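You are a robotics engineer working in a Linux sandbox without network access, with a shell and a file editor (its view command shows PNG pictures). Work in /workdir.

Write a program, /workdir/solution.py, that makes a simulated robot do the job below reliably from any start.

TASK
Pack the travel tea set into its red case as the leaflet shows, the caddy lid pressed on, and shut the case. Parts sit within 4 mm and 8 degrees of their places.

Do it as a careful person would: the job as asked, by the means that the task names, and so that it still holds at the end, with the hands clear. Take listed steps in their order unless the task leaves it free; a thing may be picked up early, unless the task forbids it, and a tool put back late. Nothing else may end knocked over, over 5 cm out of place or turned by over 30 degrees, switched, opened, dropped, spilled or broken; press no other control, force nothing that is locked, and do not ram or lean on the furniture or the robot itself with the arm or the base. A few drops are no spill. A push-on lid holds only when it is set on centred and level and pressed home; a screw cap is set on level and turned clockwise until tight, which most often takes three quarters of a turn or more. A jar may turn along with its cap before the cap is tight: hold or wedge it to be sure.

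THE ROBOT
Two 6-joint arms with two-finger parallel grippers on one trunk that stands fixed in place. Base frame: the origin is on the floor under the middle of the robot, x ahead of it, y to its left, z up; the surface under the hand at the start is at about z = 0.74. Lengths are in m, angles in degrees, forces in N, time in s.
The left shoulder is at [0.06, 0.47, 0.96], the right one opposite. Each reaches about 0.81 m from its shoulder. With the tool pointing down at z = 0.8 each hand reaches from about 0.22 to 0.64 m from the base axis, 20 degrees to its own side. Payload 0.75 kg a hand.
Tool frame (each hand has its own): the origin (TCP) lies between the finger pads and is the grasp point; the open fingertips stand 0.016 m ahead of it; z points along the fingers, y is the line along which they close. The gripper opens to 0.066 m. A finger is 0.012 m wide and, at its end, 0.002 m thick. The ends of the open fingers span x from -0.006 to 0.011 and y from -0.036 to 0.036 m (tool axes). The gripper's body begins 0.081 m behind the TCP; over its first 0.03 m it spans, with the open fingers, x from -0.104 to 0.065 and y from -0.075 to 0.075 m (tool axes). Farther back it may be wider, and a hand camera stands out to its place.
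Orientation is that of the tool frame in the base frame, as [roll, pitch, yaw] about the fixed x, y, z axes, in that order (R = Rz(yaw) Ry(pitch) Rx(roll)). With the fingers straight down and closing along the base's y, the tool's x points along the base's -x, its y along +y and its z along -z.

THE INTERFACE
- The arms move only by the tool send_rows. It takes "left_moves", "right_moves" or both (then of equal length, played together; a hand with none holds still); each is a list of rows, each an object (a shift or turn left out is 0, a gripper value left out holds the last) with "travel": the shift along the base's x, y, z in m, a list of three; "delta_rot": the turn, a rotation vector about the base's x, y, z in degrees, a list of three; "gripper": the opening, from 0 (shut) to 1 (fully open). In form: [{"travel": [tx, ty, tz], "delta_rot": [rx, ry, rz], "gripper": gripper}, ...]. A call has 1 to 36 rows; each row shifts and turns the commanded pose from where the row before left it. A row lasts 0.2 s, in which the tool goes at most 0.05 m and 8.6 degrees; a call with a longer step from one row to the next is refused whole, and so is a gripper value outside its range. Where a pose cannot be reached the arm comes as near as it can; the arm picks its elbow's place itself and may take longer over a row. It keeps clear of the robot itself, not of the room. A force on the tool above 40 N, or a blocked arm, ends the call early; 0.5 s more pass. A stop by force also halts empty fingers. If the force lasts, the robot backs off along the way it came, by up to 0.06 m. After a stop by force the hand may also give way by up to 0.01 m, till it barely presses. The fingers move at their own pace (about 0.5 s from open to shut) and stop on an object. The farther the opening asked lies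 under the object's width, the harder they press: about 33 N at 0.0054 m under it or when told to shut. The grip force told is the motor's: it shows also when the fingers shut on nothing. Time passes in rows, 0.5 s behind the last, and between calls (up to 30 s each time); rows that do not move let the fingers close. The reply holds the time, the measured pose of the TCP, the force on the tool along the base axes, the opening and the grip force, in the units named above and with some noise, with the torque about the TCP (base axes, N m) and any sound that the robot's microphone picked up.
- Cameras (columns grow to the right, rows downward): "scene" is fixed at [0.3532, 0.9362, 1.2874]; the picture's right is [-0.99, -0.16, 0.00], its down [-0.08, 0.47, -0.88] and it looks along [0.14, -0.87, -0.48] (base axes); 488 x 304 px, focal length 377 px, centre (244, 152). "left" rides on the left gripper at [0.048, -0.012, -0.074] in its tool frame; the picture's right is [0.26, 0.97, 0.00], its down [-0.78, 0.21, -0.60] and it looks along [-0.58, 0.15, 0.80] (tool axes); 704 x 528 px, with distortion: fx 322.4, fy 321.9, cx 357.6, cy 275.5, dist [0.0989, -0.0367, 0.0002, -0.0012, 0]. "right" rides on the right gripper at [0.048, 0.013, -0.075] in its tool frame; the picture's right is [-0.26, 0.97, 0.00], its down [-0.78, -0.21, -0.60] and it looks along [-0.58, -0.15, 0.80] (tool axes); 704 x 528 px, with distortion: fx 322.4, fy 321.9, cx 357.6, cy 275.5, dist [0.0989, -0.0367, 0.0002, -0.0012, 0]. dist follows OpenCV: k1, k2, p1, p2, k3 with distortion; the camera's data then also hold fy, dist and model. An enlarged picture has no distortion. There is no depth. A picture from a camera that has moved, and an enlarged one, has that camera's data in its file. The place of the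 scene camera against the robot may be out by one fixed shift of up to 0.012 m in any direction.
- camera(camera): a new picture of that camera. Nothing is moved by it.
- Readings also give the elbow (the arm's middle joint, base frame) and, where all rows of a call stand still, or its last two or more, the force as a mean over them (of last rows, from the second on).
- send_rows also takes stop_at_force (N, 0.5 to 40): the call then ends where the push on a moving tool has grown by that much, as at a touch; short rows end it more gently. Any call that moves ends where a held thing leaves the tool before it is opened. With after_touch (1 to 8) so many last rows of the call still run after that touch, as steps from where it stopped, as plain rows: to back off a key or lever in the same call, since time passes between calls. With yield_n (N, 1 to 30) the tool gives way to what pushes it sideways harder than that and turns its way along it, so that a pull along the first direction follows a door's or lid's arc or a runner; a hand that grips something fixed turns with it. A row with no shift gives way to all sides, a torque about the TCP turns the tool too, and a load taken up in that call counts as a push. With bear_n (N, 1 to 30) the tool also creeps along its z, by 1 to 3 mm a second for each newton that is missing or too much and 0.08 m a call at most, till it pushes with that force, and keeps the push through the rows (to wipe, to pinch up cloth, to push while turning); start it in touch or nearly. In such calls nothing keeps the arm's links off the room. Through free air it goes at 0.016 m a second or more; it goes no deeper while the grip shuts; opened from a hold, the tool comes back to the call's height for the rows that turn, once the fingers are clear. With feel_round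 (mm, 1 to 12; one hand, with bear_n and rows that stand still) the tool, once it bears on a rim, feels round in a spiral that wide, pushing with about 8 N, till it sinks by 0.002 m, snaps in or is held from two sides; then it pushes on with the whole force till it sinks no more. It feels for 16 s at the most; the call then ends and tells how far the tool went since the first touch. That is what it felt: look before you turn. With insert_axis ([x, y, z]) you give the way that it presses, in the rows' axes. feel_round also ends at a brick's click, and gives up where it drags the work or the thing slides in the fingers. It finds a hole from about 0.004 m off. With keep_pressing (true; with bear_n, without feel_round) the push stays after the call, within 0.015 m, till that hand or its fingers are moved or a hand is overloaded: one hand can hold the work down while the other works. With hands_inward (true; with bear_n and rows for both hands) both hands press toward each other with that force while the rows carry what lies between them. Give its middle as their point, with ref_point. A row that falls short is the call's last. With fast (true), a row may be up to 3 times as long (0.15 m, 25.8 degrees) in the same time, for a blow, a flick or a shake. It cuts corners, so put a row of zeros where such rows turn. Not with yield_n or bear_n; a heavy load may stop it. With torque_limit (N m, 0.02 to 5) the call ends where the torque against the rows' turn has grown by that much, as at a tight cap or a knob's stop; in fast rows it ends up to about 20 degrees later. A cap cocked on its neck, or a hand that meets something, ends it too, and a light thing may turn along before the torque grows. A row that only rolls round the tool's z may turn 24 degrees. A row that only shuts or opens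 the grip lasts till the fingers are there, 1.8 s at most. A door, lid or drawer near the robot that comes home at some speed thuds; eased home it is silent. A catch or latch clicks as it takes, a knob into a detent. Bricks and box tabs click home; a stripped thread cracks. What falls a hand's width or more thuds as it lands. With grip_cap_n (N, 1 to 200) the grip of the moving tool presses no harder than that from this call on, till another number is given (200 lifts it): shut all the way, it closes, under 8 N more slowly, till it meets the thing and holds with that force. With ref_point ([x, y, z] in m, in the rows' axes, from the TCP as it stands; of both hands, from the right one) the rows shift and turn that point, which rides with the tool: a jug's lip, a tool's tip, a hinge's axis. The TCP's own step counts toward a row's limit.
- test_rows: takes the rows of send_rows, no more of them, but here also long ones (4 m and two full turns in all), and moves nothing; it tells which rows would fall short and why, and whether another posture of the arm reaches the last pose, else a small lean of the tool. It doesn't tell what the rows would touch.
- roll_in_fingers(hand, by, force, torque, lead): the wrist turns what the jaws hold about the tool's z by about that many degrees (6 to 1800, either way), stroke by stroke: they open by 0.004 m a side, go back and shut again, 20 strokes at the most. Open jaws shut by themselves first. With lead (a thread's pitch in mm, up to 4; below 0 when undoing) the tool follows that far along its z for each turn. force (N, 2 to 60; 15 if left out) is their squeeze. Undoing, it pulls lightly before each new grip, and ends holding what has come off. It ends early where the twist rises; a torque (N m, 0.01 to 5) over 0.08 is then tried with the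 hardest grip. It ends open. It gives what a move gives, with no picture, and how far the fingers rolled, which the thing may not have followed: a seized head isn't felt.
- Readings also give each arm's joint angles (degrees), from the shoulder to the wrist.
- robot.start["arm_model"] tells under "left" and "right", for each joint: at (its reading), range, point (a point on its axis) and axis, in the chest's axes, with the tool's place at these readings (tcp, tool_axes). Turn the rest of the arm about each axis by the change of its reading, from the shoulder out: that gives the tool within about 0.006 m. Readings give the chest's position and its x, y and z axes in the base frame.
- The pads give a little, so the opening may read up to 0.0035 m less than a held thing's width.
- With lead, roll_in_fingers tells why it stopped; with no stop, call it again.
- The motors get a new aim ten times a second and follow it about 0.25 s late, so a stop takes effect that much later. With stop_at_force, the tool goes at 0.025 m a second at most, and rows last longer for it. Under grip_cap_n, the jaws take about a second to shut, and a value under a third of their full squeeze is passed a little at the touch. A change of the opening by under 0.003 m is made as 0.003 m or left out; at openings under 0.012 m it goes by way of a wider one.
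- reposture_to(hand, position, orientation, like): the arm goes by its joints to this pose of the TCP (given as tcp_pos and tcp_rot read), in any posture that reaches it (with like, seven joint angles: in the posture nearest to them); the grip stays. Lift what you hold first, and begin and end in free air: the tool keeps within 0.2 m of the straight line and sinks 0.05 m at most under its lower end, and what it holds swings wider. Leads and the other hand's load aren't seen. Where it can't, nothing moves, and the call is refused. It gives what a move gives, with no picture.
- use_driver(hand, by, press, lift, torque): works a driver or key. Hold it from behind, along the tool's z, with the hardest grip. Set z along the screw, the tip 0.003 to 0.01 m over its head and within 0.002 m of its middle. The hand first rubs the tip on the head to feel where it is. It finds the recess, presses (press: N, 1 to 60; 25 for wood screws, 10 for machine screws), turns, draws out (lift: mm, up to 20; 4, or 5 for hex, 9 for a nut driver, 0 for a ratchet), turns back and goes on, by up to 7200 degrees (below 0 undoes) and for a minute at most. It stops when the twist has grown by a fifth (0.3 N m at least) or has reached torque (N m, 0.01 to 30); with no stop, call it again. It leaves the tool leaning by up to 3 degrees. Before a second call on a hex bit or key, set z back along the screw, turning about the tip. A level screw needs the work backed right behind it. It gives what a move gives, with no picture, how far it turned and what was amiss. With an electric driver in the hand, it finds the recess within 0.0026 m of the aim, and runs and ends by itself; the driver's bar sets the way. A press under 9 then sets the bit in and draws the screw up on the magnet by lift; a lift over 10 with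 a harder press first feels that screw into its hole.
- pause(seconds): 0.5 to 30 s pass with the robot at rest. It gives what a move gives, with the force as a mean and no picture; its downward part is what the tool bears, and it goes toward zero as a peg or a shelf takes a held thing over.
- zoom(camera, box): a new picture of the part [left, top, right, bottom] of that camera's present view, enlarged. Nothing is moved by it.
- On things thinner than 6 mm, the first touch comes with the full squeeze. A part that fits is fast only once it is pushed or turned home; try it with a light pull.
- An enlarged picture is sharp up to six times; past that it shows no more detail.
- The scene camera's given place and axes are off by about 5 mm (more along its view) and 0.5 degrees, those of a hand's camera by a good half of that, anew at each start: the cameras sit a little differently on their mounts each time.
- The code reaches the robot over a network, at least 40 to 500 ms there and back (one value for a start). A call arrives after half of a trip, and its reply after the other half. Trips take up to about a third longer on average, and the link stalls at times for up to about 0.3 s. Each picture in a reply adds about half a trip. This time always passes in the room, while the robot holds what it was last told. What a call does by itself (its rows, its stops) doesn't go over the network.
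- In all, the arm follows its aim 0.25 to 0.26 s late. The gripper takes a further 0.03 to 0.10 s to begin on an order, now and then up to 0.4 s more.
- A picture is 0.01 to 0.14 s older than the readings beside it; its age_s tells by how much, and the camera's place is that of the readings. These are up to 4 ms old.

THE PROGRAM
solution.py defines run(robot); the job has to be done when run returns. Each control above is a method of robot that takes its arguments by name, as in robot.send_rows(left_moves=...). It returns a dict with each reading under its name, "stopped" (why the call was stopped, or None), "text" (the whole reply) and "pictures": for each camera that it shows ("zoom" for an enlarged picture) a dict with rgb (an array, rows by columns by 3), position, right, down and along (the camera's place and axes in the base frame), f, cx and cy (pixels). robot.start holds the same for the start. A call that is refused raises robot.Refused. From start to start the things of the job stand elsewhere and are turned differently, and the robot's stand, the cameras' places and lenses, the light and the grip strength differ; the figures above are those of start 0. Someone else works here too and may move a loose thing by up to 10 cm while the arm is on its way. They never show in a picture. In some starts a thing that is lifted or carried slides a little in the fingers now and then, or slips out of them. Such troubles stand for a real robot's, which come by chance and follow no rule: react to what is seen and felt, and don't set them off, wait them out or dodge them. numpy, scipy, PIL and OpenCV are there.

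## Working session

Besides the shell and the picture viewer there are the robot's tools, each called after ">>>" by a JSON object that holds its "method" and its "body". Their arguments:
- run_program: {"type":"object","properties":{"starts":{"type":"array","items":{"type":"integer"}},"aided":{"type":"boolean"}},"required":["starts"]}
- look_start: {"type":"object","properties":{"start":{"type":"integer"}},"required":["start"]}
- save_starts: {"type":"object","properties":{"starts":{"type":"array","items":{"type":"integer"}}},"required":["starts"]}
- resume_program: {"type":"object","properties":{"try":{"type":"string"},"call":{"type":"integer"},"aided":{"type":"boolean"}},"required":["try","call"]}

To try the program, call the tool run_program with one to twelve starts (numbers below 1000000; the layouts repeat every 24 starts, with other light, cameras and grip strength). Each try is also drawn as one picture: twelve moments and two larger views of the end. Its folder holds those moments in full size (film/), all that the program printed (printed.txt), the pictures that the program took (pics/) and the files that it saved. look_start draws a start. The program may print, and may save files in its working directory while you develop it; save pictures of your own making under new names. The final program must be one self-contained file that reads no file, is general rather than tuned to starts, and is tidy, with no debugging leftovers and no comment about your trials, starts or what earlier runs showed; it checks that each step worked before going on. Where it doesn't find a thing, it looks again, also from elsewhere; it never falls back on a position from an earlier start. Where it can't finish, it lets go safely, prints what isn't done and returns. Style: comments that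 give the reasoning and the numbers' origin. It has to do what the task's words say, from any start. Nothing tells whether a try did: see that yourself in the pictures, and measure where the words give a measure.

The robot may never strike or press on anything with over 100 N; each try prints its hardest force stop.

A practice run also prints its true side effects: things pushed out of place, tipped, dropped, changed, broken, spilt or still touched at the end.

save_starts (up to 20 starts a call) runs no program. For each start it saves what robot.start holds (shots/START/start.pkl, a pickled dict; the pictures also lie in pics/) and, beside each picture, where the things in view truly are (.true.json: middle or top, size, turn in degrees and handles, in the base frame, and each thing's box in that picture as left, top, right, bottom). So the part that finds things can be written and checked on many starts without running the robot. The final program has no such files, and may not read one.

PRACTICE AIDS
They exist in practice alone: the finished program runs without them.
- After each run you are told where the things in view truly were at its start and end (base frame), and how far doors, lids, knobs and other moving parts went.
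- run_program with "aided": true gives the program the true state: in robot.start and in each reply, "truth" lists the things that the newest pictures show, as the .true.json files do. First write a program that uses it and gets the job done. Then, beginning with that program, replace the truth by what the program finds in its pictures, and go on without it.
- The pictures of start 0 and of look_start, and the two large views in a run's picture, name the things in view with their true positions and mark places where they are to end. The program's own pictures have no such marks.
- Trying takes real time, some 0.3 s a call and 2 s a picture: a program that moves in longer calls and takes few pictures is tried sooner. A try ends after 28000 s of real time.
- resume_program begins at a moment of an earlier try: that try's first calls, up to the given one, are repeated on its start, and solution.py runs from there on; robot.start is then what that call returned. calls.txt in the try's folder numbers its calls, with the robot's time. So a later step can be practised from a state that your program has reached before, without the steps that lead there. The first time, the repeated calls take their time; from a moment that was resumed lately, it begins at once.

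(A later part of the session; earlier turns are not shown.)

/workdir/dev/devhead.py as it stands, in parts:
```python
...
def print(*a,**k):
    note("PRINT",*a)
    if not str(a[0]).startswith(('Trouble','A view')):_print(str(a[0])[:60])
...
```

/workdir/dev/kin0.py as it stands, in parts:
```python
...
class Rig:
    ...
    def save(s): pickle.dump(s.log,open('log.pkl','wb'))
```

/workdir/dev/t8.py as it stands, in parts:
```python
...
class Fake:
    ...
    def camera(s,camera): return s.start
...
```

View /workdir/runs/048_start130/film.png

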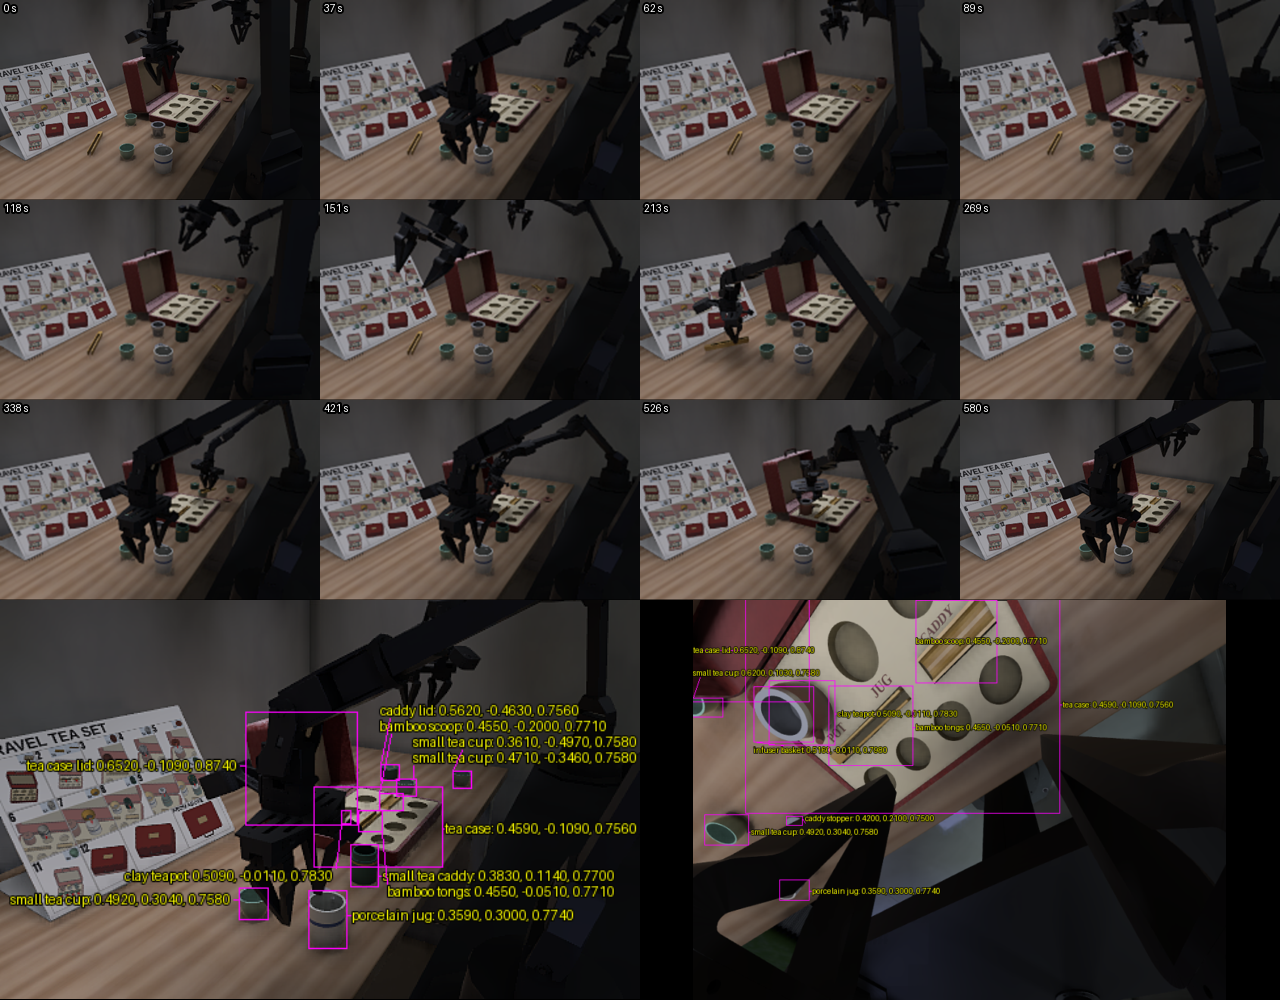

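```bash
cd /workdir && ls runs/048_start130 runs/048_start130/pics runs/048_start130/film | head -60
```

```text
runs/048_start130:
calls.txt
film
film.png
pics
printed.txt
solution.py

runs/048_start130/film:
00_0s.png
01_37s.png
02_62s.png
03_89s.png
04_118s.png
05_151s.png
06_213s.png
07_269s.png
08_338s.png
09_421s.png
10_526s.png
11_580s.png

runs/048_start130/pics:
360_right.json
360_right.png
361_scene.json
361_scene.png
362_scene.json
362_scene.png
363_left.json
363_left.png
364_right.json
364_right.png
```

```bash
cd /workdir && python3 -c "
from PIL import Image
a=[Image.open('runs/048_start130/pics/'+n).convert('RGB') for n in ('360_right.png','362_scene.png','363_left.png')]
a[1]=a[1].resize((848,528))
W=Image.new('RGB',(704+848,528*2))
W.paste(a[0],(0,0));W.paste(a[1],(704,0));W.paste(a[2],(0,528))
W=W.point(lambda v:min(255,int(255*(v/255)**0.6)))
W.save('/tmp/a.png')"; cat runs/048_start130/pics/360_right.json | head -c 600; grep -n "def pick\|def carry_to\|def pack\|def check_grip\|def grasp\|def put\|def insist\|def " src/90_packing.py
```

```text
{"position": [0.4287, -0.2281, 1.0846], "right": [-0.6287, -0.7716, -0.0967], "down": [-0.6784, 0.4834, 0.5534], "along": [-0.3802, 0.4135, -0.8274], "f": 322.4, "cx": 357.6, "cy": 275.5, "fy": 321.9, "dist": [0.0989, -0.0367, 0.0002, -0.0012, 0], "model": "radial", "age_s": 0.056}16:    def reach_down(self, arm, tool):
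23:    def take(self, arm, part, grip):
40:    def check_grip(self, arm, grip):
52:    def carry_over(self, arm, pose, height):
60:    def let_go(self, arm):
71:    def set_aside(self, arm, pose):
84:    def put_down(self, arm):
93:    def stand_up(self, arm):
104:    def take_aim(self, arm):
118:    def insert(self, arm, seat, beyond):
142:    def work_in(self, arm, spin):
158:    def seat(self, arm):
172:    def misfit(self, part):
180:    def sits_well(self, part):
183:    def press(self, places, without):
210:    def heard_catch(self):
213:    def listen_afresh(self):
217:    def press_home(self, part):
228:    def bring(self, part, arm, grip, stopover):
243:    def move(self, part, keep_off=None):
257:    def uncover(self, part):
264:    def pack(self, part):
280:    def sort_cups(self):
287:    def inspect(self):
309:    def pack_all(self):
322:    def stroke(self, path):
349:    def place_case(self):
366:    def lower_lid(self):
387:    def shut(self):
399:    def withdraw(self, arm):
415:    def regroup(self):
433:    def insist(self, step, *things):
448:    def do_job(self):
457:    def clear_hands(self):
467:def run(robot):
```

View /tmp/a.png

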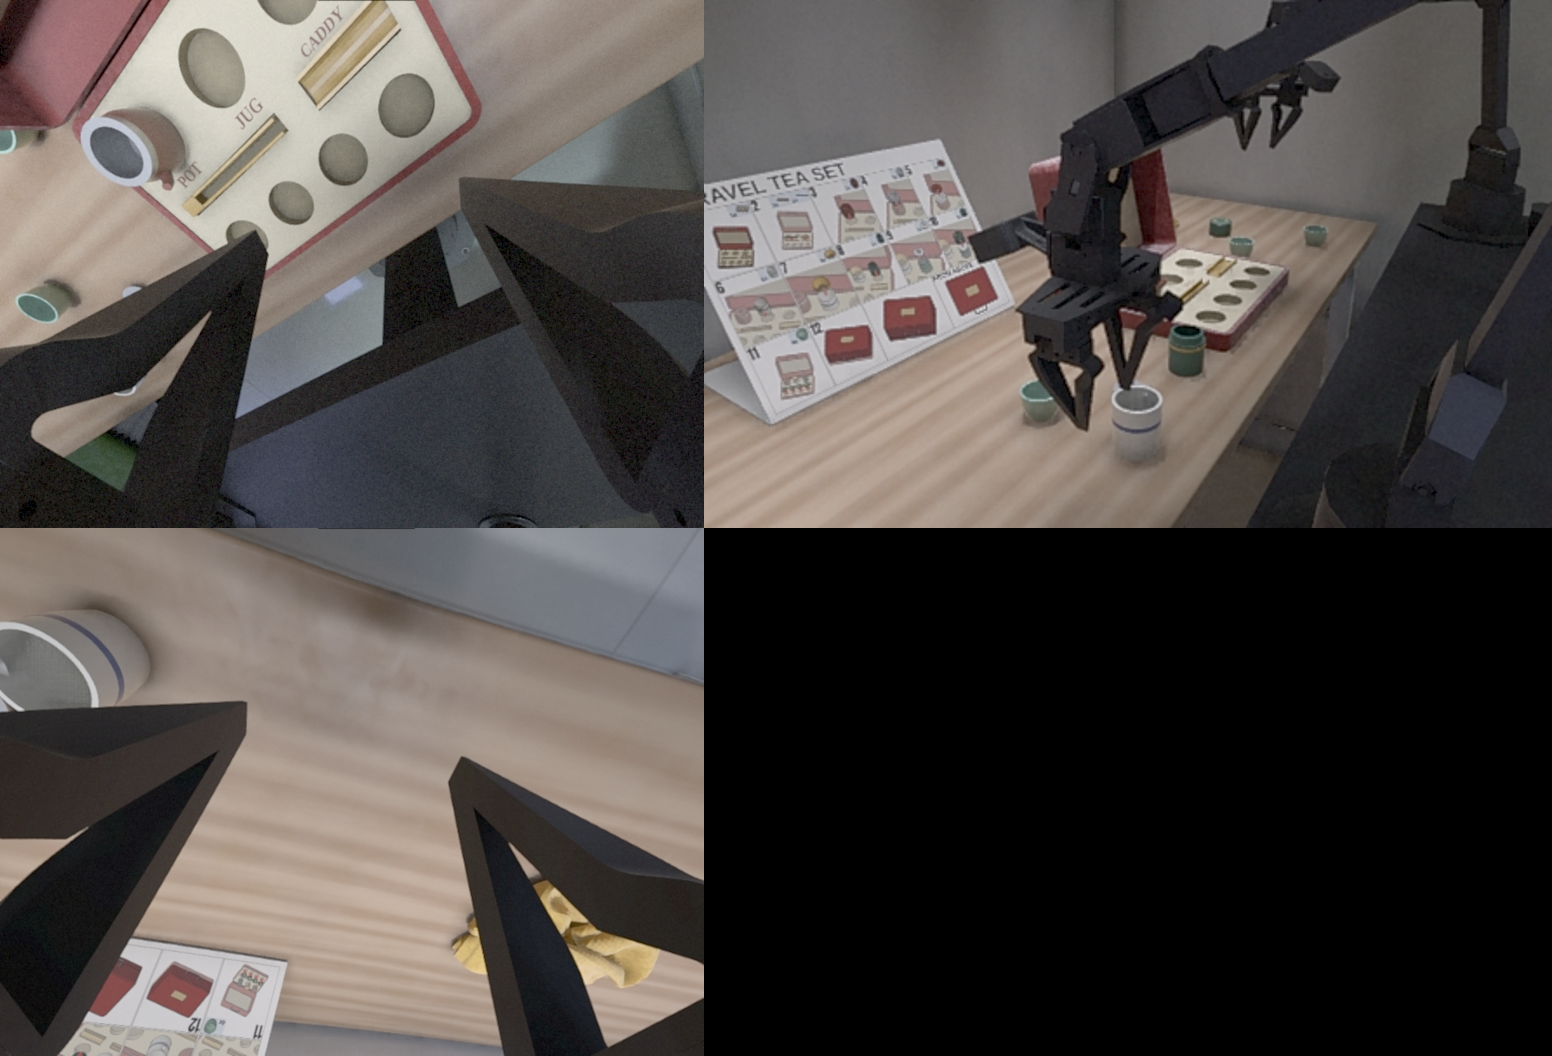

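```bash
cd /workdir && cat > solution.py <<'EOF'
def run(robot):
    s = robot.start
    print(s['text'][:1500])
    for c in ('right', 'scene'):
        r = robot.camera(camera=c)
        print(c, r['right_tcp_pos'], r['right_tcp_rot'], r['right_opening'], [t for t in r.get('truth', []) if t['name'] == 'teapot lid'])
EOF
sed -n 1,120p src/90_packing.py
```

```text
# ---------------------------------------------------------------- packing

FIRM = 34                                   # N: push fits and catches take up to 25, the joints' friction some more


class Packer(Watcher):
    """Does the job, looking before and after each step."""

    unsure = False                          # whether there has been trouble since things were last seen
    under_way = False                       # whether a slide of the case has been begun and not ended

    # -- taking and leaving

    def reach_down(self, arm, tool):
        """Lowers the open fingers round what they are to grip."""
        left = arm.creep(PAD, carry(tool, PAD[None])[0], 7 * MM, 20 * MM)
        arm.relax()
        if left > 3 * MM:
            raise Trouble('something is in the way of the fingers')

    def take(self, arm, part, grip):
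        arm.width = width_in(part, grip)
        self.travel(arm, backed_off(part, part.pose @ grip), opening_for(arm.width))
        view = View(arm)
        self.see_part([view], part)
        self.review(view, but=part)
        arm.settle(clear_of(part, part.pose @ grip), 3 * MM)
        self.reach_down(arm, part.pose @ grip)
        self.see_part([View(arm)], part)
        arm.set_fingers(arm.width - 10 * MM)            # far enough under its width for the full squeeze
        note('opening', arm.opening / MM, 'width', part.width / MM)  #DEV
        arm.held, arm.hold = part, inverse(arm.tool) @ part.pose
        arm.hold[1, 3] -= carry(arm.hold @ grip, PAD[None])[0, 1]       # the fingers centre it
        arm.hold = inverse(settled(part, inverse(arm.hold)[None])[0])
        arm.settle(shifted(arm.tool, (HOVER + part.depth * bool(self.supports(part, part.pose))) * UP), 6 * MM)
        self.check_grip(arm, grip)

    def check_grip(self, arm, grip):
        """Looks at a part just lifted, and sets it back if it has slid so far that it would swing or fall."""
        part, stood = arm.held, arm.held.pose
        self.see_held(View(arm))
        meant, found = (carry(tool, PAD[None])[0, 2] for tool in (grip, inverse(arm.hold)))
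        # A part that holds is seen within 5 mm of its grip; tilted fingertips span about as much in height.
        if found > max(meant + 5 * MM, part.height - 5 * MM):
            arm.touch_down(arm.hold[:3, 3], stood[:3, 3])
            self.let_go(arm)
            part.pose = stood
            raise Trouble(f'the {part.name} has slid to the fingertips')

    def carry_over(self, arm, pose, height):
        """Brings the held part above a pose. Returns the turn, if any, that it is best set down with."""
        strain, turns = self.strain(arm, arm.held, pose, inverse(arm.hold)[None], spare=0)
        if not np.isfinite(strain[0]):
            raise Trouble(f'the {arm.held.name} cannot be set down as it is held')
        self.travel(arm, shifted(pose @ turns[0] @ inverse(arm.hold), height * UP))
        return turns[0]

    def let_go(self, arm):
        """Opens the fingers and lifts them off. Returns a view from there."""
        part = arm.held
        arm.relax()
        part.pose, arm.held = arm.tool @ arm.hold, None
        arm.set_fingers(opening_for(arm.width))
        gripping = arm.tool
        arm.settle(clear_of(part, gripping), 5 * MM)
        arm.glide(backed_off(part, gripping))
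        return View(arm)

    def set_aside(self, arm, pose):
        part = arm.held
        pose = pose @ self.carry_over(arm, pose, HOVER)
        view = View(arm)
        self.see_held(view)
        self.review(view)
        arm.settle(shifted(pose @ inverse(arm.hold), HOVER / 2 * UP), 3 * MM)
        arm.touch_down(arm.hold[:3, 3], pose[:3, 3])
        note('aside', ((arm.tool @ arm.hold)[:3, 3] - pose[:3, 3]) / MM)  #DEV
        view = self.let_go(arm)
        part.pose = upright((*part.pose[:2, 3], TABLE), yaw_of(part.pose))
        self.see_part([view], part)

    def put_down(self, arm):
        """Sets the held part on the table, at a place from which it can be taken afresh."""
        seating = self.seating(arm.held)
        for onward in (seating, np.zeros(seating.shape)):       # in a grip that will seat it, or else in any
            pose = self.stopover(arm.held, arm, inverse(arm.hold)[None], np.zeros(1), onward)[2]
            if pose is not None:
                return self.set_aside(arm, pose)
        raise Trouble(f'there is no place to put the {arm.held.name} down')

    def stand_up(self, arm):
        """Sets the toppled part in the fingers on its foot, and looks which way round it then stands."""
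        arm.hold = arm.hold @ arm.held.rest
        part = arm.held = self.exchange(arm.held, arm.held.standing)
        part.seen_at(arm.tool @ arm.hold)
        self.put_down(arm)
        self.lose(part)
        self.find_lost()

    # -- seating

    def take_aim(self, arm):
        """One picture of the held part and its seat: most errors are the same for both, and drop out."""
        view, part = View(arm), arm.held
        if not self.see_held(view):
            raise Trouble(f'the {part.name} cannot be made out in the fingers')
        self.see_case(view)
        if part.below is not None:
            fit = self.fit_home([view], part.below, 2 * MM)
            if fit.hits > 25 and fit.share > 0.5:
                # It is off its own seat by no more than its play. The rest is an error in the case's place.
                off = (fit.pose - part.below.seat(self.case))[:3, 3]
                self.put_case(shifted(self.case, off * (1 - part.below.play / max(norm(off), part.below.play))))
                part.below.pose = fit.pose

    def insert(self, arm, seat, beyond):
        """Lowers the held part into a seat, or else lifts it off again. Tells whether it is well inside."""
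        part = arm.held
```

>>> {"method": "resume_program", "body": {"try": "047_start130", "call": 314, "aided": true}}

```text
start 130: the program crashed; ended at 564 s after 1 calls; force stops 0; side effects: tea pot lid is still touched; picture: runs/049_start130/film.png
truly, at the start (base frame, m): tea case middle [0.46, -0.11, 0.756], turned -90.0 degrees; clay teapot middle [0.334, -0.614, 0.769], turned 100.0 degrees; infuser basket middle [0.476, 0.128, 0.762], turned -157.0 degrees; teapot lid middle [0.342, -0.36, 0.752], turned 107.0 degrees; porcelain jug middle [0.359, 0.3, 0.774], turned 6.0 degrees; brass strainer middle [0.674, -0.421, 0.752], turned -5.0 degrees; small tea caddy middle [0.383, 0.114, 0.77], turned -179.0 degrees; caddy stopper middle [0.42, 0.21, 0.75], turned 178.0 degrees; small tea cup middle [0.62, 0.103, 0.758], turned -116.0 degrees; small tea cup middle [0.492, 0.304, 0.758], turned -101.0 degrees; small tea cup middle [0.471, -0.346, 0.758], turned -72.0 degrees; small tea cup middle [0.361, -0.497, 0.758], turned -67.0 degrees; bamboo tongs middle [0.635, 0.297, 0.748], turned 117.0 degrees; bamboo scoop middle [0.449, -0.522, 0.748], turned -50.0 degrees; caddy lid middle [0.562, -0.463, 0.756], turned 53.0 degrees; tea case lid middle [0.653, -0.11, 0.874], turned to 102.0 degrees (shut 0.0, open 102.0)
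truly, at the end (base frame, m): tea case middle [0.459, -0.109, 0.756], turned -90.0 degrees; clay teapot middle [0.509, -0.012, 0.783], turned -88.0 degrees; infuser basket middle [0.517, -0.012, 0.798], turned -132.0 degrees; teapot lid middle [0.5, -0.2, 0.819], turned -156.0 degrees; porcelain jug middle [0.359, 0.3, 0.774], turned 6.0 degrees; small tea caddy middle [0.383, 0.114, 0.77], turned -179.0 degrees; caddy stopper middle [0.42, 0.21, 0.75], turned 178.0 degrees; small tea cup middle [0.62, 0.103, 0.758], turned -116.0 degrees; small tea cup middle [0.492, 0.304, 0.758], turned -101.0 degrees; small tea cup middle [0.471, -0.346, 0.758], turned -72.0 degrees; small tea cup middle [0.361, -0.497, 0.758], turned -67.0 degrees; bamboo tongs middle [0.454, -0.051, 0.771], turned -91.0 degrees; bamboo scoop middle [0.455, -0.2, 0.771], turned 90.0 degrees; caddy lid middle [0.562, -0.463, 0.756], turned 53.0 degrees; tea case lid middle [0.652, -0.109, 0.874], turned to 102.0 degrees (shut 0.0, open 102.0)
truly, parts that move: tea case lid turns from 0 (shut) to 102 (open) degrees: 102 at the start, 102 to 102 on the way, 102 at the end
clock: 563.8
left_tcp_pos: [0.3044, 0.472, 0.9234]
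left_tcp_rot: [177.3, 1.1, 179.1]
left_force: [1.4, -0.7, -0.6]
left_torque: [0.01, -0.09, 0.0]
left_opening: 0.0655
left_finger_force: 0.0
left_joint angles: [1.7, -15.6, 0.0, 133.9, -3.1, 60.8, 2.3]
left_elbow: [0.036, 0.4711, 1.265]
right_tcp_pos: [0.4949, -0.1936, 0.8372]
right_tcp_rot: [-177.8, -7.3, -62.2]
right_force: [-12.0, -9.1, 1.1]
right_torque: [-0.18, 0.28, -0.09]
right_opening: 0.0151
right_finger_force: 30.1
right_joint angles: [35.4, 39.1, 0.0, 74.6, -8.4, 65.3, -79.2]
right_elbow: [0.252, -0.334, 1.1549]
right joints allow a turn about the tool's z of: [250.0, -90.0]
chest position: [0.0002, -0.0001, 0.96]
chest axes: [[1.0, 0.0, 0.0], [0.0, 1.0, 0.0], [0.0, 0.0, 1.0]]
Traceback (most recent call last):
  File "solution.py", line 6, in run
    print(c, r['right_tcp_pos'], r['right_tcp_rot'], r['right_opening'], [t for t in r.get('truth', []) if t['name'] == 'teapot lid'])
             ~^^^^^^^^^^^^^^^^^
KeyError: 'right_tcp_pos'
```

```bash
cd /workdir && cp solution.py /tmp/look2.py && cp keep/solution_b.py solution.py && md5sum solution.py
```

```text
198fad98ca1cd28947b40180ea403da9  solution.py
```

```bash
cd /workdir && cat > solution.py <<'EOF'
def run(robot):
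    s = robot.start
    print(s['text'][:900])
    print([t for t in s.get('truth', []) if t['name'] == 'teapot lid'])
    for c in ('right', 'scene'):
        r = robot.camera(camera=c)
        print(c, [t for t in r.get('truth', []) if t['name'] == 'teapot lid'])
EOF
```

```text
(no output)
```

>>> {"method": "resume_program", "body": {"try": "047_start130", "call": 315, "aided": true}}

```text
start 130: the program ran to its end; ended at 572 s after 2 calls; force stops 0; side effects: tea pot lid is still touched; picture: runs/050_start130/film.png
truly, at the start (base frame, m): tea case middle [0.46, -0.11, 0.756], turned -90.0 degrees; clay teapot middle [0.334, -0.614, 0.769], turned 100.0 degrees; infuser basket middle [0.476, 0.128, 0.762], turned -157.0 degrees; teapot lid middle [0.342, -0.36, 0.752], turned 107.0 degrees; porcelain jug middle [0.359, 0.3, 0.774], turned 6.0 degrees; brass strainer middle [0.674, -0.421, 0.752], turned -5.0 degrees; small tea caddy middle [0.383, 0.114, 0.77], turned -179.0 degrees; caddy stopper middle [0.42, 0.21, 0.75], turned 178.0 degrees; small tea cup middle [0.62, 0.103, 0.758], turned -116.0 degrees; small tea cup middle [0.492, 0.304, 0.758], turned -101.0 degrees; small tea cup middle [0.471, -0.346, 0.758], turned -72.0 degrees; small tea cup middle [0.361, -0.497, 0.758], turned -67.0 degrees; bamboo tongs middle [0.635, 0.297, 0.748], turned 117.0 degrees; bamboo scoop middle [0.449, -0.522, 0.748], turned -50.0 degrees; caddy lid middle [0.562, -0.463, 0.756], turned 53.0 degrees; tea case lid middle [0.653, -0.11, 0.874], turned to 102.0 degrees (shut 0.0, open 102.0)
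truly, at the end (base frame, m): tea case middle [0.459, -0.109, 0.756], turned -90.0 degrees; clay teapot middle [0.509, -0.012, 0.783], turned -88.0 degrees; teapot lid middle [0.515, -0.011, 0.852], turned -83.0 degrees; porcelain jug middle [0.359, 0.3, 0.774], turned 6.0 degrees; small tea caddy middle [0.383, 0.114, 0.77], turned -179.0 degrees; caddy stopper middle [0.42, 0.21, 0.75], turned 178.0 degrees; small tea cup middle [0.62, 0.103, 0.758], turned -116.0 degrees; small tea cup middle [0.492, 0.304, 0.758], turned -101.0 degrees; small tea cup middle [0.471, -0.346, 0.758], turned -72.0 degrees; small tea cup middle [0.361, -0.497, 0.758], turned -67.0 degrees; bamboo tongs middle [0.454, -0.051, 0.771], turned -91.0 degrees; bamboo scoop middle [0.455, -0.2, 0.771], turned 90.0 degrees; caddy lid middle [0.562, -0.463, 0.756], turned 53.0 degrees; tea case lid middle [0.652, -0.109, 0.874], turned to 102.0 degrees (shut 0.0, open 102.0); leaflet middle [0.834, 0.266, 0.873], turned -95.0 degrees
truly, parts that move: tea case lid turns from 0 (shut) to 102 (open) degrees: 102 at the start, 102 to 102 on the way, 102 at the end
clock: 570.7
left_tcp_pos: [0.3043, 0.4721, 0.9234]
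left_tcp_rot: [177.3, 1.0, 179.1]
left_force: [1.4, -0.7, -0.5]
left_torque: [0.01, -0.05, 0.01]
left_opening: 0.0655
left_finger_force: 0.0
left_joint angles: [1.7, -15.6, 0.0, 133.9, -3.1, 60.9, 2.3]
left_elbow: [0.036, 0.4711, 1.265]
right_tcp_pos: [0.5014, -0.0143, 0.8663]
right_tcp_rot: [-179.7, -24.1, 11.0]
right_force: [7.0, 8.5, -2.3]
right_torque: [0.01, 0.09, -0.05]
right_opening: 0.0151
right_finger_force: 30.1
right_joint angles: [50.5, 51.9, 0.0, 47.7, -16.8, 62.2, -135.1]
right_elbow: [0.233, -0.259, 1.0979]
right joints allow a turn about the tool's z of: [310.0, -40.0]
chest position: [0.0002, -0.0001, 0.96]
chest axes: [[1.0, 0.0, 0.0], [0.0, 1.0, 0.0], [0.0, 0.0, 1.0]]
[{'name': 'teapot lid', 'centre': [0.515, -0.011, 0.852], 'size': [0.052, 0.052, 0.024], 'yaw': -83.0, 'tilt': 1, 'foot_top_z': [0.84, 0.865]}]
right [{'name': 'teapot lid', 'centre': [0.515, -0.011, 0.852], 'size': [0.052, 0.052, 0.024], 'yaw': -83.0, 'tilt': 1, 'foot_top_z': [0.84, 0.865]}]
scene [{'name': 'teapot lid', 'centre': [0.515, -0.011, 0.852], 'size': [0.052, 0.052, 0.024], 'yaw': -83.0, 'tilt': 1, 'foot_top_z': [0.84, 0.865]}]
```

```bash
cd /workdir && cp solution.py /tmp/look2.py && cp keep/solution_b.py solution.py && md5sum solution.py
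```

```text
198fad98ca1cd28947b40180ea403da9  solution.py
```

```bash
cd /workdir && cp /tmp/look2.py solution.py && sed -n 395,480p src/90_packing.py && grep -n "left the tool\|stopped" src/*.py
```

```text
            raise Trouble('the lid does not go down')

    # -- going on after trouble

    def withdraw(self, arm):
        """Frees the hand from whatever it was at: straight up, or back along the fingers if there is more room."""
        arm.relax()
        if arm.held:
            with contextlib.suppress(Trouble):
                self.feel_held(arm)
        if not arm.held and arm.squeeze > 3:
            arm.set_fingers(opening_for(arm.opening), grip_cap_n=200)
        steps = grid((0,), (0,), np.arange(0.01, 0.051, 0.01))
        ways = [shifted(arm.tool, steps), arm.tool @ frame(-steps)][:1 if arm.held else 2]
        ways = [way[np.minimum.accumulate(arm.leeway(way)) > -3 * DEG] for way in ways]
        solids = self.solids([arm.held, 'lost'])
        rooms = [min(arm.clearance(way, solids, arm.opening).min(), 2 * MM) if len(way) else -1 for way in ways]
        if max(rooms) > -1:
            arm.follow(ways[np.argmax(rooms)])

    def regroup(self):
        """After trouble nothing is taken for granted: the hand is freed, and the things are seen afresh."""
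        self.withdraw(self.busy)
        if self.lid_angle < LID_OPEN:
            self.see_lid()
        else:
            self.find_case_again()
        self.find_lost()
        for arm in self.arms:
            if arm.held:
                self.put_down(arm)
        for _ in range(6):
            toppled = [part for part in self.parts if isinstance(part, Toppled)]
            if not toppled:
                return
            self.move(toppled[0])
        raise Trouble(f'the {toppled[0].name} does not come to stand')

    def insist(self, step, *things):
        """Tries a step until it works. Returns how often there was trouble."""
        for attempt in range(7):
            try:
                if self.unsure:
                    self.regroup()
                self.unsure = False
                mark(' '.join([step.__name__] + [thing.name for thing in things]) + "'" * attempt)  #DEV
                step(*things)
                return attempt
            except Trouble as trouble:
                print('Trouble:', trouble)
                self.unsure = True
        raise Trouble('no way on was found')

    def do_job(self):
        self.calibrate()
        self.survey()
        with contextlib.suppress(Trouble):  # it is tried again when a part can't be packed otherwise
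            self.insist(self.place_case)
        self.sort_cups()
        self.pack_all()
        self.insist(self.shut)

    def clear_hands(self):
        for arm in sorted(self.arms, key=lambda arm: arm is not self.busy):
            try:
                if arm.held:
                    self.put_down(arm)
                self.park(arm)
            except Trouble as trouble:
                print(f'The {arm.side} hand stays where it is:', trouble)


def run(robot):
    packer = Packer(robot)
    try:
        packer.do_job()
        print('The tea set is packed and the case is shut.')
    except Trouble as trouble:
        unpacked = [part.name for part in packer.parts if not part.packed]
        print(f'Not done, as {trouble}. The case is not shut. Not packed:', ', '.join(unpacked) or 'nothing')
        with contextlib.suppress(Trouble):
            packer.withdraw(packer.busy)
    packer.clear_hands()
src/30_arm.py:191:            if reply['stopped'] or 'out of reach' in reply['text']:
src/30_arm.py:194:                self.aim = self.joints + (0.5 if reply['stopped'] else 1) * lags(self.joints)[0]
src/30_arm.py:195:                raise Trouble(f'the {self.side} arm: {reply["stopped"] or "fell short"}')
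```

>>> {"method": "resume_program", "body": {"try": "047_start130", "call": 316, "aided": true}}

```text
start 130: the program ran to its end; ended at 573 s after 2 calls; force stops 0; side effects: tea pot lid is still touched; picture: runs/051_start130/film.png
truly, at the start (base frame, m): tea case middle [0.46, -0.11, 0.756], turned -90.0 degrees; clay teapot middle [0.334, -0.614, 0.769], turned 100.0 degrees; infuser basket middle [0.476, 0.128, 0.762], turned -157.0 degrees; teapot lid middle [0.342, -0.36, 0.752], turned 107.0 degrees; porcelain jug middle [0.359, 0.3, 0.774], turned 6.0 degrees; brass strainer middle [0.674, -0.421, 0.752], turned -5.0 degrees; small tea caddy middle [0.383, 0.114, 0.77], turned -179.0 degrees; caddy stopper middle [0.42, 0.21, 0.75], turned 178.0 degrees; small tea cup middle [0.62, 0.103, 0.758], turned -116.0 degrees; small tea cup middle [0.492, 0.304, 0.758], turned -101.0 degrees; small tea cup middle [0.471, -0.346, 0.758], turned -72.0 degrees; small tea cup middle [0.361, -0.497, 0.758], turned -67.0 degrees; bamboo tongs middle [0.635, 0.297, 0.748], turned 117.0 degrees; bamboo scoop middle [0.449, -0.522, 0.748], turned -50.0 degrees; caddy lid middle [0.562, -0.463, 0.756], turned 53.0 degrees; tea case lid middle [0.653, -0.11, 0.874], turned to 102.0 degrees (shut 0.0, open 102.0)
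truly, at the end (base frame, m): tea case middle [0.459, -0.109, 0.756], turned -90.0 degrees; clay teapot middle [0.509, -0.012, 0.783], turned -88.0 degrees; teapot lid middle [0.515, -0.01, 0.854], turned -83.0 degrees; porcelain jug middle [0.359, 0.3, 0.774], turned 6.0 degrees; small tea caddy middle [0.383, 0.114, 0.77], turned -179.0 degrees; caddy stopper middle [0.42, 0.21, 0.75], turned 178.0 degrees; small tea cup middle [0.62, 0.103, 0.758], turned -116.0 degrees; small tea cup middle [0.492, 0.304, 0.758], turned -101.0 degrees; small tea cup middle [0.471, -0.346, 0.758], turned -72.0 degrees; small tea cup middle [0.361, -0.497, 0.758], turned -67.0 degrees; bamboo tongs middle [0.454, -0.051, 0.771], turned -91.0 degrees; bamboo scoop middle [0.455, -0.2, 0.771], turned 90.0 degrees; caddy lid middle [0.562, -0.463, 0.756], turned 53.0 degrees; tea case lid middle [0.652, -0.109, 0.874], turned to 102.0 degrees (shut 0.0, open 102.0); leaflet middle [0.834, 0.266, 0.873], turned -95.0 degrees
truly, parts that move: tea case lid turns from 0 (shut) to 102 (open) degrees: 102 at the start, 102 to 102 on the way, 102 at the end
clock: 571.8
left_tcp_pos: [0.3043, 0.4721, 0.9234]
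left_tcp_rot: [177.3, 1.0, 179.1]
left_force: [1.4, -0.7, -0.5]
left_torque: [0.01, -0.05, 0.01]
left_opening: 0.0655
left_finger_force: 0.0
left_joint angles: [1.7, -15.6, 0.0, 133.9, -3.1, 60.9, 2.3]
left_elbow: [0.036, 0.4711, 1.265]
right_tcp_pos: [0.5017, -0.0141, 0.8676]
right_tcp_rot: [-179.6, -24.1, 11.2]
right_force: [13.2, 16.2, -4.0]
right_torque: [-0.19, 0.22, -0.1]
right_opening: 0.0151
right_finger_force: 30.1
right_joint angles: [50.5, 51.9, 0.0, 47.5, -16.6, 62.3, -135.4]
right_elbow: [0.234, -0.26, 1.0979]
right joints allow a turn about the tool's z of: [310.0, -40.0]
chest position: [0.0002, -0.0001, 0.96]
chest axes: [[1.0, 0.0, 0.0], [0.0, 1.0, 0.0], [0.0, 0.0, 1.0]]
[{'name': 'teapot lid', 'centre': [0.515, -0.011, 0.853], 'size': [0.052, 0.052, 0.024], 'yaw': -83.0, 'tilt': 1, 'foot_top_z': [0.841, 0.866]}]
right [{'name': 'teapot lid', 'centre': [0.515, -0.01, 0.854], 'size': [0.052, 0.052, 0.024], 'yaw': -83.0, 'tilt': 0, 'foot_top_z': [0.842, 0.866]}]
scene [{'name': 'teapot lid', 'centre': [0.515, -0.01, 0.854], 'size': [0.052, 0.052, 0.024], 'yaw': -83.0, 'tilt': 0, 'foot_top_z': [0.842, 0.866]}]
```

>>> {"method": "resume_program", "body": {"try": "047_start130", "call": 317, "aided": true}}

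```text
start 130: the program ran to its end; ended at 575 s after 2 calls; force stops 0; side effects: tea pot lid is still touched; picture: runs/052_start130/film.png
truly, at the start (base frame, m): tea case middle [0.46, -0.11, 0.756], turned -90.0 degrees; clay teapot middle [0.334, -0.614, 0.769], turned 100.0 degrees; infuser basket middle [0.476, 0.128, 0.762], turned -157.0 degrees; teapot lid middle [0.342, -0.36, 0.752], turned 107.0 degrees; porcelain jug middle [0.359, 0.3, 0.774], turned 6.0 degrees; brass strainer middle [0.674, -0.421, 0.752], turned -5.0 degrees; small tea caddy middle [0.383, 0.114, 0.77], turned -179.0 degrees; caddy stopper middle [0.42, 0.21, 0.75], turned 178.0 degrees; small tea cup middle [0.62, 0.103, 0.758], turned -116.0 degrees; small tea cup middle [0.492, 0.304, 0.758], turned -101.0 degrees; small tea cup middle [0.471, -0.346, 0.758], turned -72.0 degrees; small tea cup middle [0.361, -0.497, 0.758], turned -67.0 degrees; bamboo tongs middle [0.635, 0.297, 0.748], turned 117.0 degrees; bamboo scoop middle [0.449, -0.522, 0.748], turned -50.0 degrees; caddy lid middle [0.562, -0.463, 0.756], turned 53.0 degrees; tea case lid middle [0.653, -0.11, 0.874], turned to 102.0 degrees (shut 0.0, open 102.0)
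truly, at the end (base frame, m): tea case middle [0.459, -0.109, 0.756], turned -90.0 degrees; clay teapot middle [0.509, -0.012, 0.783], turned -88.0 degrees; teapot lid middle [0.518, -0.008, 0.914], turned -83.0 degrees; porcelain jug middle [0.359, 0.3, 0.774], turned 6.0 degrees; small tea caddy middle [0.383, 0.114, 0.77], turned -179.0 degrees; caddy stopper middle [0.42, 0.21, 0.75], turned 178.0 degrees; small tea cup middle [0.62, 0.103, 0.758], turned -116.0 degrees; small tea cup middle [0.492, 0.304, 0.758], turned -101.0 degrees; small tea cup middle [0.471, -0.346, 0.758], turned -72.0 degrees; small tea cup middle [0.361, -0.497, 0.758], turned -67.0 degrees; bamboo tongs middle [0.454, -0.051, 0.771], turned -91.0 degrees; bamboo scoop middle [0.455, -0.2, 0.771], turned 90.0 degrees; caddy lid middle [0.562, -0.463, 0.756], turned 53.0 degrees; tea case lid middle [0.652, -0.109, 0.874], turned to 102.0 degrees (shut 0.0, open 102.0); leaflet middle [0.834, 0.266, 0.873], turned -95.0 degrees
truly, parts that move: tea case lid turns from 0 (shut) to 102 (open) degrees: 102 at the start, 102 to 102 on the way, 102 at the end
clock: 574.2
left_tcp_pos: [0.3043, 0.4722, 0.9234]
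left_tcp_rot: [177.3, 1.0, 179.1]
left_force: [1.4, -0.7, -0.5]
left_torque: [0.01, -0.04, 0.01]
left_opening: 0.0655
left_finger_force: 0.0
left_joint angles: [1.7, -15.6, 0.0, 133.9, -3.1, 60.9, 2.3]
left_elbow: [0.036, 0.4711, 1.265]
right_tcp_pos: [0.5039, -0.0111, 0.9279]
right_tcp_rot: [-178.6, -24.9, 10.7]
right_force: [9.1, 11.2, 0.5]
right_torque: [-0.21, 0.19, -0.1]
right_opening: 0.0151
right_finger_force: 30.1
right_joint angles: [50.5, 50.3, 0.0, 39.2, -15.4, 70.7, -138.0]
right_elbow: [0.231, -0.263, 1.1059]
right joints allow a turn about the tool's z of: [310.0, -30.0]
chest position: [0.0002, -0.0001, 0.96]
chest axes: [[1.0, 0.0, 0.0], [0.0, 1.0, 0.0], [0.0, 0.0, 1.0]]
[{'name': 'teapot lid', 'centre': [0.517, -0.008, 0.914], 'size': [0.052, 0.052, 0.024], 'yaw': -83.0, 'tilt': 1, 'foot_top_z': [0.901, 0.926]}]
right [{'name': 'teapot lid', 'centre': [0.518, -0.008, 0.914], 'size': [0.052, 0.052, 0.024], 'yaw': -83.0, 'tilt': 1, 'foot_top_z': [0.902, 0.926]}]
scene [{'name': 'teapot lid', 'centre': [0.518, -0.008, 0.914], 'size': [0.052, 0.052, 0.024], 'yaw': -83.0, 'tilt': 1, 'foot_top_z': [0.902, 0.926]}]
```

```bash
cd /workdir && cp keep/solution_b.py solution.py && md5sum solution.py
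```

```text
198fad98ca1cd28947b40180ea403da9  solution.py
```

```bash
cd /workdir && sed -n 150,330p src/30_arm.py
```

```text
        sizes = np.broadcast_to(radii, gaps.shape)
        for solid in solids:
            corners = solid.corners()
            near = np.all((points > corners.min(0) - 0.085) & (points < corners.max(0) + 0.085), -1)
            gaps[near] = np.minimum(gaps[near], solid.distance(points[near]) - sizes[near])
        # Only fingers and load may come down to the table.
        body = radii > 0
        return np.minimum(gaps.min(1), (points[:, body, 2] - radii[body]).min(1) - TABLE)

    # -- motion

    def read(self, reply):
        rotation = Rotation.from_euler('xyz', reply[self.side + '_tcp_rot'], degrees=True).as_matrix()
        self.joints = self.joints_for(frame(reply[self.side + '_tcp_pos'], rotation), 0 * self.errors)
        self.opening = reply[self.side + '_opening']
        self.squeeze = reply[self.side + '_finger_force']
        self.force = np.array(reply[self.side + '_force'])

    def resting(self, joints):
        """The command under which the joints stay at these angles."""
        return joints + lags(joints)[0] + self.trim

    def send(self, aims, opening=None, pace=1.0, **options):
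        """Commands the joint angles in turn."""
        poses = self.links(np.array([self.aim, *aims]), 0 * self.errors)[1]
        rows = []
        for before, after in zip(poses, poses[1:]):
            travel = after[:3, 3] - before[:3, 3]
            swing = Rotation.from_matrix(after[:3, :3] @ before[:3, :3].T).as_rotvec(degrees=True)
            count = int(max(norm(travel) / 0.049, norm(swing) / 8.5) / pace) + 1   # a row's limits
            rows += [{'travel': (travel / count).tolist(), 'delta_rot': (swing / count).tolist()}
                     for _ in range(count)]
        if opening is not None:
            rows[0]['gripper'] = float(np.clip(opening / FULL_OPEN, 0, 1))
        for first in range(0, len(rows), 36):
            try:
                reply = self.robot.send_rows(**{self.side + '_moves': rows[first:first + 36]}, **options)
            except self.robot.Refused as refusal:
                raise Trouble(f'the {self.side} arm refused a move: {refusal}') from None
            self.read(reply)
            self.heard += ''.join(line for line in reply['text'].splitlines() if line.startswith('heard'))
            if reply['stopped'] or 'out of reach' in reply['text']:
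                # A stop makes the measured pose the command, and the arm has sagged some way since.
                self.trim = np.zeros(6)
                self.aim = self.joints + (0.5 if reply['stopped'] else 1) * lags(self.joints)[0]
                raise Trouble(f'the {self.side} arm: {reply["stopped"] or "fell short"}')
        self.aim = np.array(aims[-1])

    def drive(self, path, opening=None, pace=1.0, free=True, **options):
        """Takes the joints through a list of angles; free says that the move ends out of touch.

        Each joint is commanded ahead by its friction's lag. That lead is taken back at the end,
        or the joint would creep on for seconds.
        """
        last, way, aims = self.joints, np.zeros(6), []
        for joints in path:
            moves = np.abs(joints - last) > 0.02 * DEG
            way, last = np.where(moves, np.sign(joints - last), way), np.where(moves, joints, last)
            aims.append(self.resting(joints) + way * lags(joints)[1])
        self.send(aims + [aims[-1], aims[-1], self.resting(path[-1])], opening, pace, **options)
        if free:
            self.trim = np.clip(self.trim + np.clip(path[-1] - self.joints, -DEG, DEG), -MOST_TRIM, MOST_TRIM)

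    def reckon(self):
        """Rows are relative, so the commanded pose is only reckoned. A trim that lasts shows the error in that."""
        self.aim, self.trim = self.aim - 0.3 * self.trim, 0.7 * self.trim

    def follow(self, tools, opening=None, pace=1.0, free=True, **options):
        self.drive(self.joints_for(np.reshape(tools, (-1, 4, 4))), opening, pace, free, **options)

    def glide(self, tool, step=8 * MM, free=True, **options):
        """Moves in a straight line, by one step in 0.2 s."""
        self.follow(straight(self.tool, tool, step), free=free, **options)

    def place_of(self, point):
        return carry(self.tool, np.array([point]))[0]

    def settle(self, tool, tolerance):
        """Glides to a pose, and on till the fingertips are there."""
        for _ in range(4):
            self.glide(tool)
            if norm(self.place_of(PAD) - carry(tool, PAD[None])[0]) < tolerance:
                break
        if _ > 1: note('settle', _, (self.place_of(PAD) - carry(tool, PAD[None])[0]) / MM)  #DEV

    def nudge(self, by):
        """Shifts the command itself."""
        exact = 0 * self.errors
        self.send([self.joints_for(shifted(self.links(self.aim, exact)[1], by), exact)])

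    def creep(self, point, goal, step, slack, way=-UP):
        """Takes a point of the tool's frame down to the goal, or along another way, steering it after each step.

        Going one way only, the joints follow to within 1 mm. It ends early once the command has
        gone on by slack without the tool, or the force read is more than friction can explain.
        Returns how far there is still to go.
        """
        behind = 0.0
        for _ in range(40):
            off = goal - self.place_of(point)
            left = off @ way
            TRACE.append(off)  #DEV
            if left < 0.4 * MM or behind > slack or (behind and norm(self.force) > MOST_FRICTION):
                break
            onward = min(step, 0.5 * MM + 0.7 * left)
            self.nudge(onward * way + np.clip(0.6 * (off - left * way), -MM, MM))
            gone = left - (goal - self.place_of(point)) @ way
            # Lowering reads as about 4 N. Well below that, a step has only begun to take up the friction.
            is_stuck = gone < 0.5 * onward and self.force @ way < -2
            behind = behind + onward - gone if is_stuck else 0.0
        trace()  #DEV
        return left

    def touch_down(self, point, goal):
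        """Lowers a point of the tool's frame until it bears on something at about the goal."""
        self.creep(point, goal + 2 * MM * UP, 4 * MM, 16 * MM)
        self.creep(point, goal - 3 * MM * UP, 1.5 * MM, 2 * MM)

    def bear_down(self, joints, force):
        """Commands so far past these joint angles that the fingertips push straight down with that force."""
        tools = self.links(joints + np.r_[np.zeros((1, 6)), 1e-4 * np.eye(6)], self.errors)[1]
        heights = carry(tools, PAD[None])[:, 0, 2]
        self.send([self.resting(joints) + force * (heights[0] - heights[1:]) / 1e-4 / STIFFNESS])

    def relax(self):
        """Takes back whatever the arm presses with."""
        self.send([self.resting(self.joints)])

    def set_fingers(self, opening, **options):
        self.send([self.aim, self.aim], opening, **options)
```

```bash
cd /workdir && grep -n "def scan" -A42 src/60_scene.py src/70_planning.py | cut -d- -f3- | head -90; grep -n "def travel" -A40 src/60_scene.py src/70_planning.py | cut -d- -f3- | head -70; grep -n "def park" -A20 src/60_scene.py src/70_planning.py | cut -d- -f3-
```

```text
src/60_scene.py:256:    def scan(self, arm, points, count, distances, earlier=()):
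        """Up to count views that, with the earlier ones, show each point twice or more, steeply."""
        def worth_of(who, poses):
            ranges = norm((poses @ inverse(who.tool) @ who.eye)[:, None, :3, 3] - points)
            return self.sight_of(who, poses, points) ** 2 * np.minimum(1, 0.35 / ranges)

        tools = self.viewpoints(arm, points, distances, 2500) if len(points) else []
        if len(tools) == 0:
            return []
        eyes, worth = (tools @ inverse(arm.tool) @ arm.eye)[:, :3, 3], worth_of(arm, tools)
        # Views that need little twist of the wrist are quicker to reach.
        ease = 1 - 0.12 * np.abs(arm.joints_for(tools)[:, 5] - arm.joints[5])
        covered, chosen = sum((worth_of(view.arm, view.tool[None])[0] for view in earlier), np.zeros(len(points))), []
        for _ in range(count):
            chosen.append(int(np.argmax(ease * (worth @ np.exp(-2 * covered)))))
            covered += worth[chosen[-1]]
            ease = ease * np.minimum(1, norm(eyes - eyes[chosen[-1]]) / 0.07)   # apart, they give depth
        return list(self.tour(arm, tools[sorted(set(chosen))]))

    # -- finding things

    def look_round(self, earlier):
        """Views of the whole table from both hands, most of all of what the earlier ones missed."""
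        points = grid(np.arange(0.22, 0.82, 0.035), span(0.65, 0.035), (TABLE + 0.02,))
        points = points[case_solids(self.case)[0].distance(points) > 0.01]
        return [view for arm in self.arms[::-1]
                for view in self.scan(arm, points[arm.outward * (points[:, 1] - self.case[1, 3]) > -0.03],
                                      7, (0.25, 0.5), earlier)]

    def survey(self):
        """Finds the table's edges, the leaflet and all parts."""
        views = []
        for _ in range(4):
            views += self.look_round(views)
            self.table, leaflet = search_table(views), search_leaflet(views)
            self.identify(views, Chart((0.18, -0.75), (0.9, 0.7), 1.5 * MM))
            missing = [part.name for part in self.parts if part.pose is None]
            if leaflet is not None:
                self.fixtures = [leaflet_solid(leaflet)] + [LOW_THINGS] * bool(missing)
                if not missing:
                    return
        raise Trouble('not found: ' + ', '.join(missing or ['leaflet']))

src/60_scene.py:194:    def travel(self, arm, tool, opening=None):
        """Moves a hand through free air, the other arm first out of its way."""
        for other in self.arms:
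            if other is not arm and self.in_the_way(other, arm, tool):
                self.park(other)
        self.busy = arm
        arm.follow(self.route(arm, tool, max(arm.opening, opening or 0)), opening, 0.6 if arm.held else 1.0)
        arm.reckon()

    @staticmethod
    def in_the_way(other, arm, tool):
        """Hands are 0.12 m in radius; the idle one keeps twice that and more to its own side."""
        furthest = max(other.outward * tool[1, 3], other.outward * arm.tool[1, 3])
        return other.outward * other.tool[1, 3] < min(furthest + 0.32, 0.45)

    def park(self, arm):
        """Draws the hand back to before its own shoulder."""
        tools = frame(grid((arm.shoulder[0] + 0.24,), (arm.shoulder[1],), (TABLE + 0.18, SKY + 0.04)), DOWN)
        low_is_free = arm.clearance(tools, self.solids(), arm.opening)[0] > 0.03
        self.busy = arm
        arm.follow(self.route(arm, tools[0 if low_is_free else 1], arm.opening))

    # -- choosing where to look from

    def viewpoints(self, arm, targets, distances, count=500):
        """Random reachable and free tool poses from which the camera points at one of the targets."""
        uniform = self.random.uniform
        targets = targets[self.random.integers(len(targets), size=count)]
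        heading = np.arctan2(*(targets - arm.shoulder).T[1::-1]) + uniform(-110, 110, count) * DEG
        rotations = tool_rotation(heading, uniform(-30, 35, count) * DEG, uniform(-30, 30, count) * DEG)
        # The picture is free of the fingers above its middle.
        sight = carry(inverse(arm.tool) @ arm.eye, uniform(*distances, (count, 1)) * [0, -0.28, 0.96])
        tools = frame(targets - (rotations @ sight[..., None])[..., 0], rotations)
        tools = tools[(arm.leeway(tools) > 4 * DEG) & (tools[:, 2, 3] > TABLE + 0.06) & (tools[:, 0, 3] > 0.2)]
        return tools[arm.clearance(tools, self.solids(without=[arm.held]), FULL_OPEN, loaded=True) > 30 * MM]

    def sight_of(self, arm, tools, points):
        """For each tool pose and point, 0 if it is hidden, else the sine of the view's steepness."""
        eyes = tools @ inverse(arm.tool) @ arm.eye
        free = arm.lens.free_of(finger_bodies(arm))
        free = cv2.erode(free, np.ones((25, 25), np.uint8), borderValue=0)
src/60_scene.py:209:    def park(self, arm):
        """Draws the hand back to before its own shoulder."""
        tools = frame(grid((arm.shoulder[0] + 0.24,), (arm.shoulder[1],), (TABLE + 0.18, SKY + 0.04)), DOWN)
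        low_is_free = arm.clearance(tools, self.solids(), arm.opening)[0] > 0.03
        self.busy = arm
        arm.follow(self.route(arm, tools[0 if low_is_free else 1], arm.opening))

    # -- choosing where to look from

    def viewpoints(self, arm, targets, distances, count=500):
        """Random reachable and free tool poses from which the camera points at one of the targets."""
        uniform = self.random.uniform
        targets = targets[self.random.integers(len(targets), size=count)]
        heading = np.arctan2(*(targets - arm.shoulder).T[1::-1]) + uniform(-110, 110, count) * DEG
        rotations = tool_rotation(heading, uniform(-30, 35, count) * DEG, uniform(-30, 30, count) * DEG)
        # The picture is free of the fingers above its middle.
        sight = carry(inverse(arm.tool) @ arm.eye, uniform(*distances, (count, 1)) * [0, -0.28, 0.96])
        tools = frame(targets - (rotations @ sight[..., None])[..., 0], rotations)
        tools = tools[(arm.leeway(tools) > 4 * DEG) & (tools[:, 2, 3] > TABLE + 0.06) & (tools[:, 0, 3] > 0.2)]
        return tools[arm.clearance(tools, self.solids(without=[arm.held]), FULL_OPEN, loaded=True) > 30 * MM]
```

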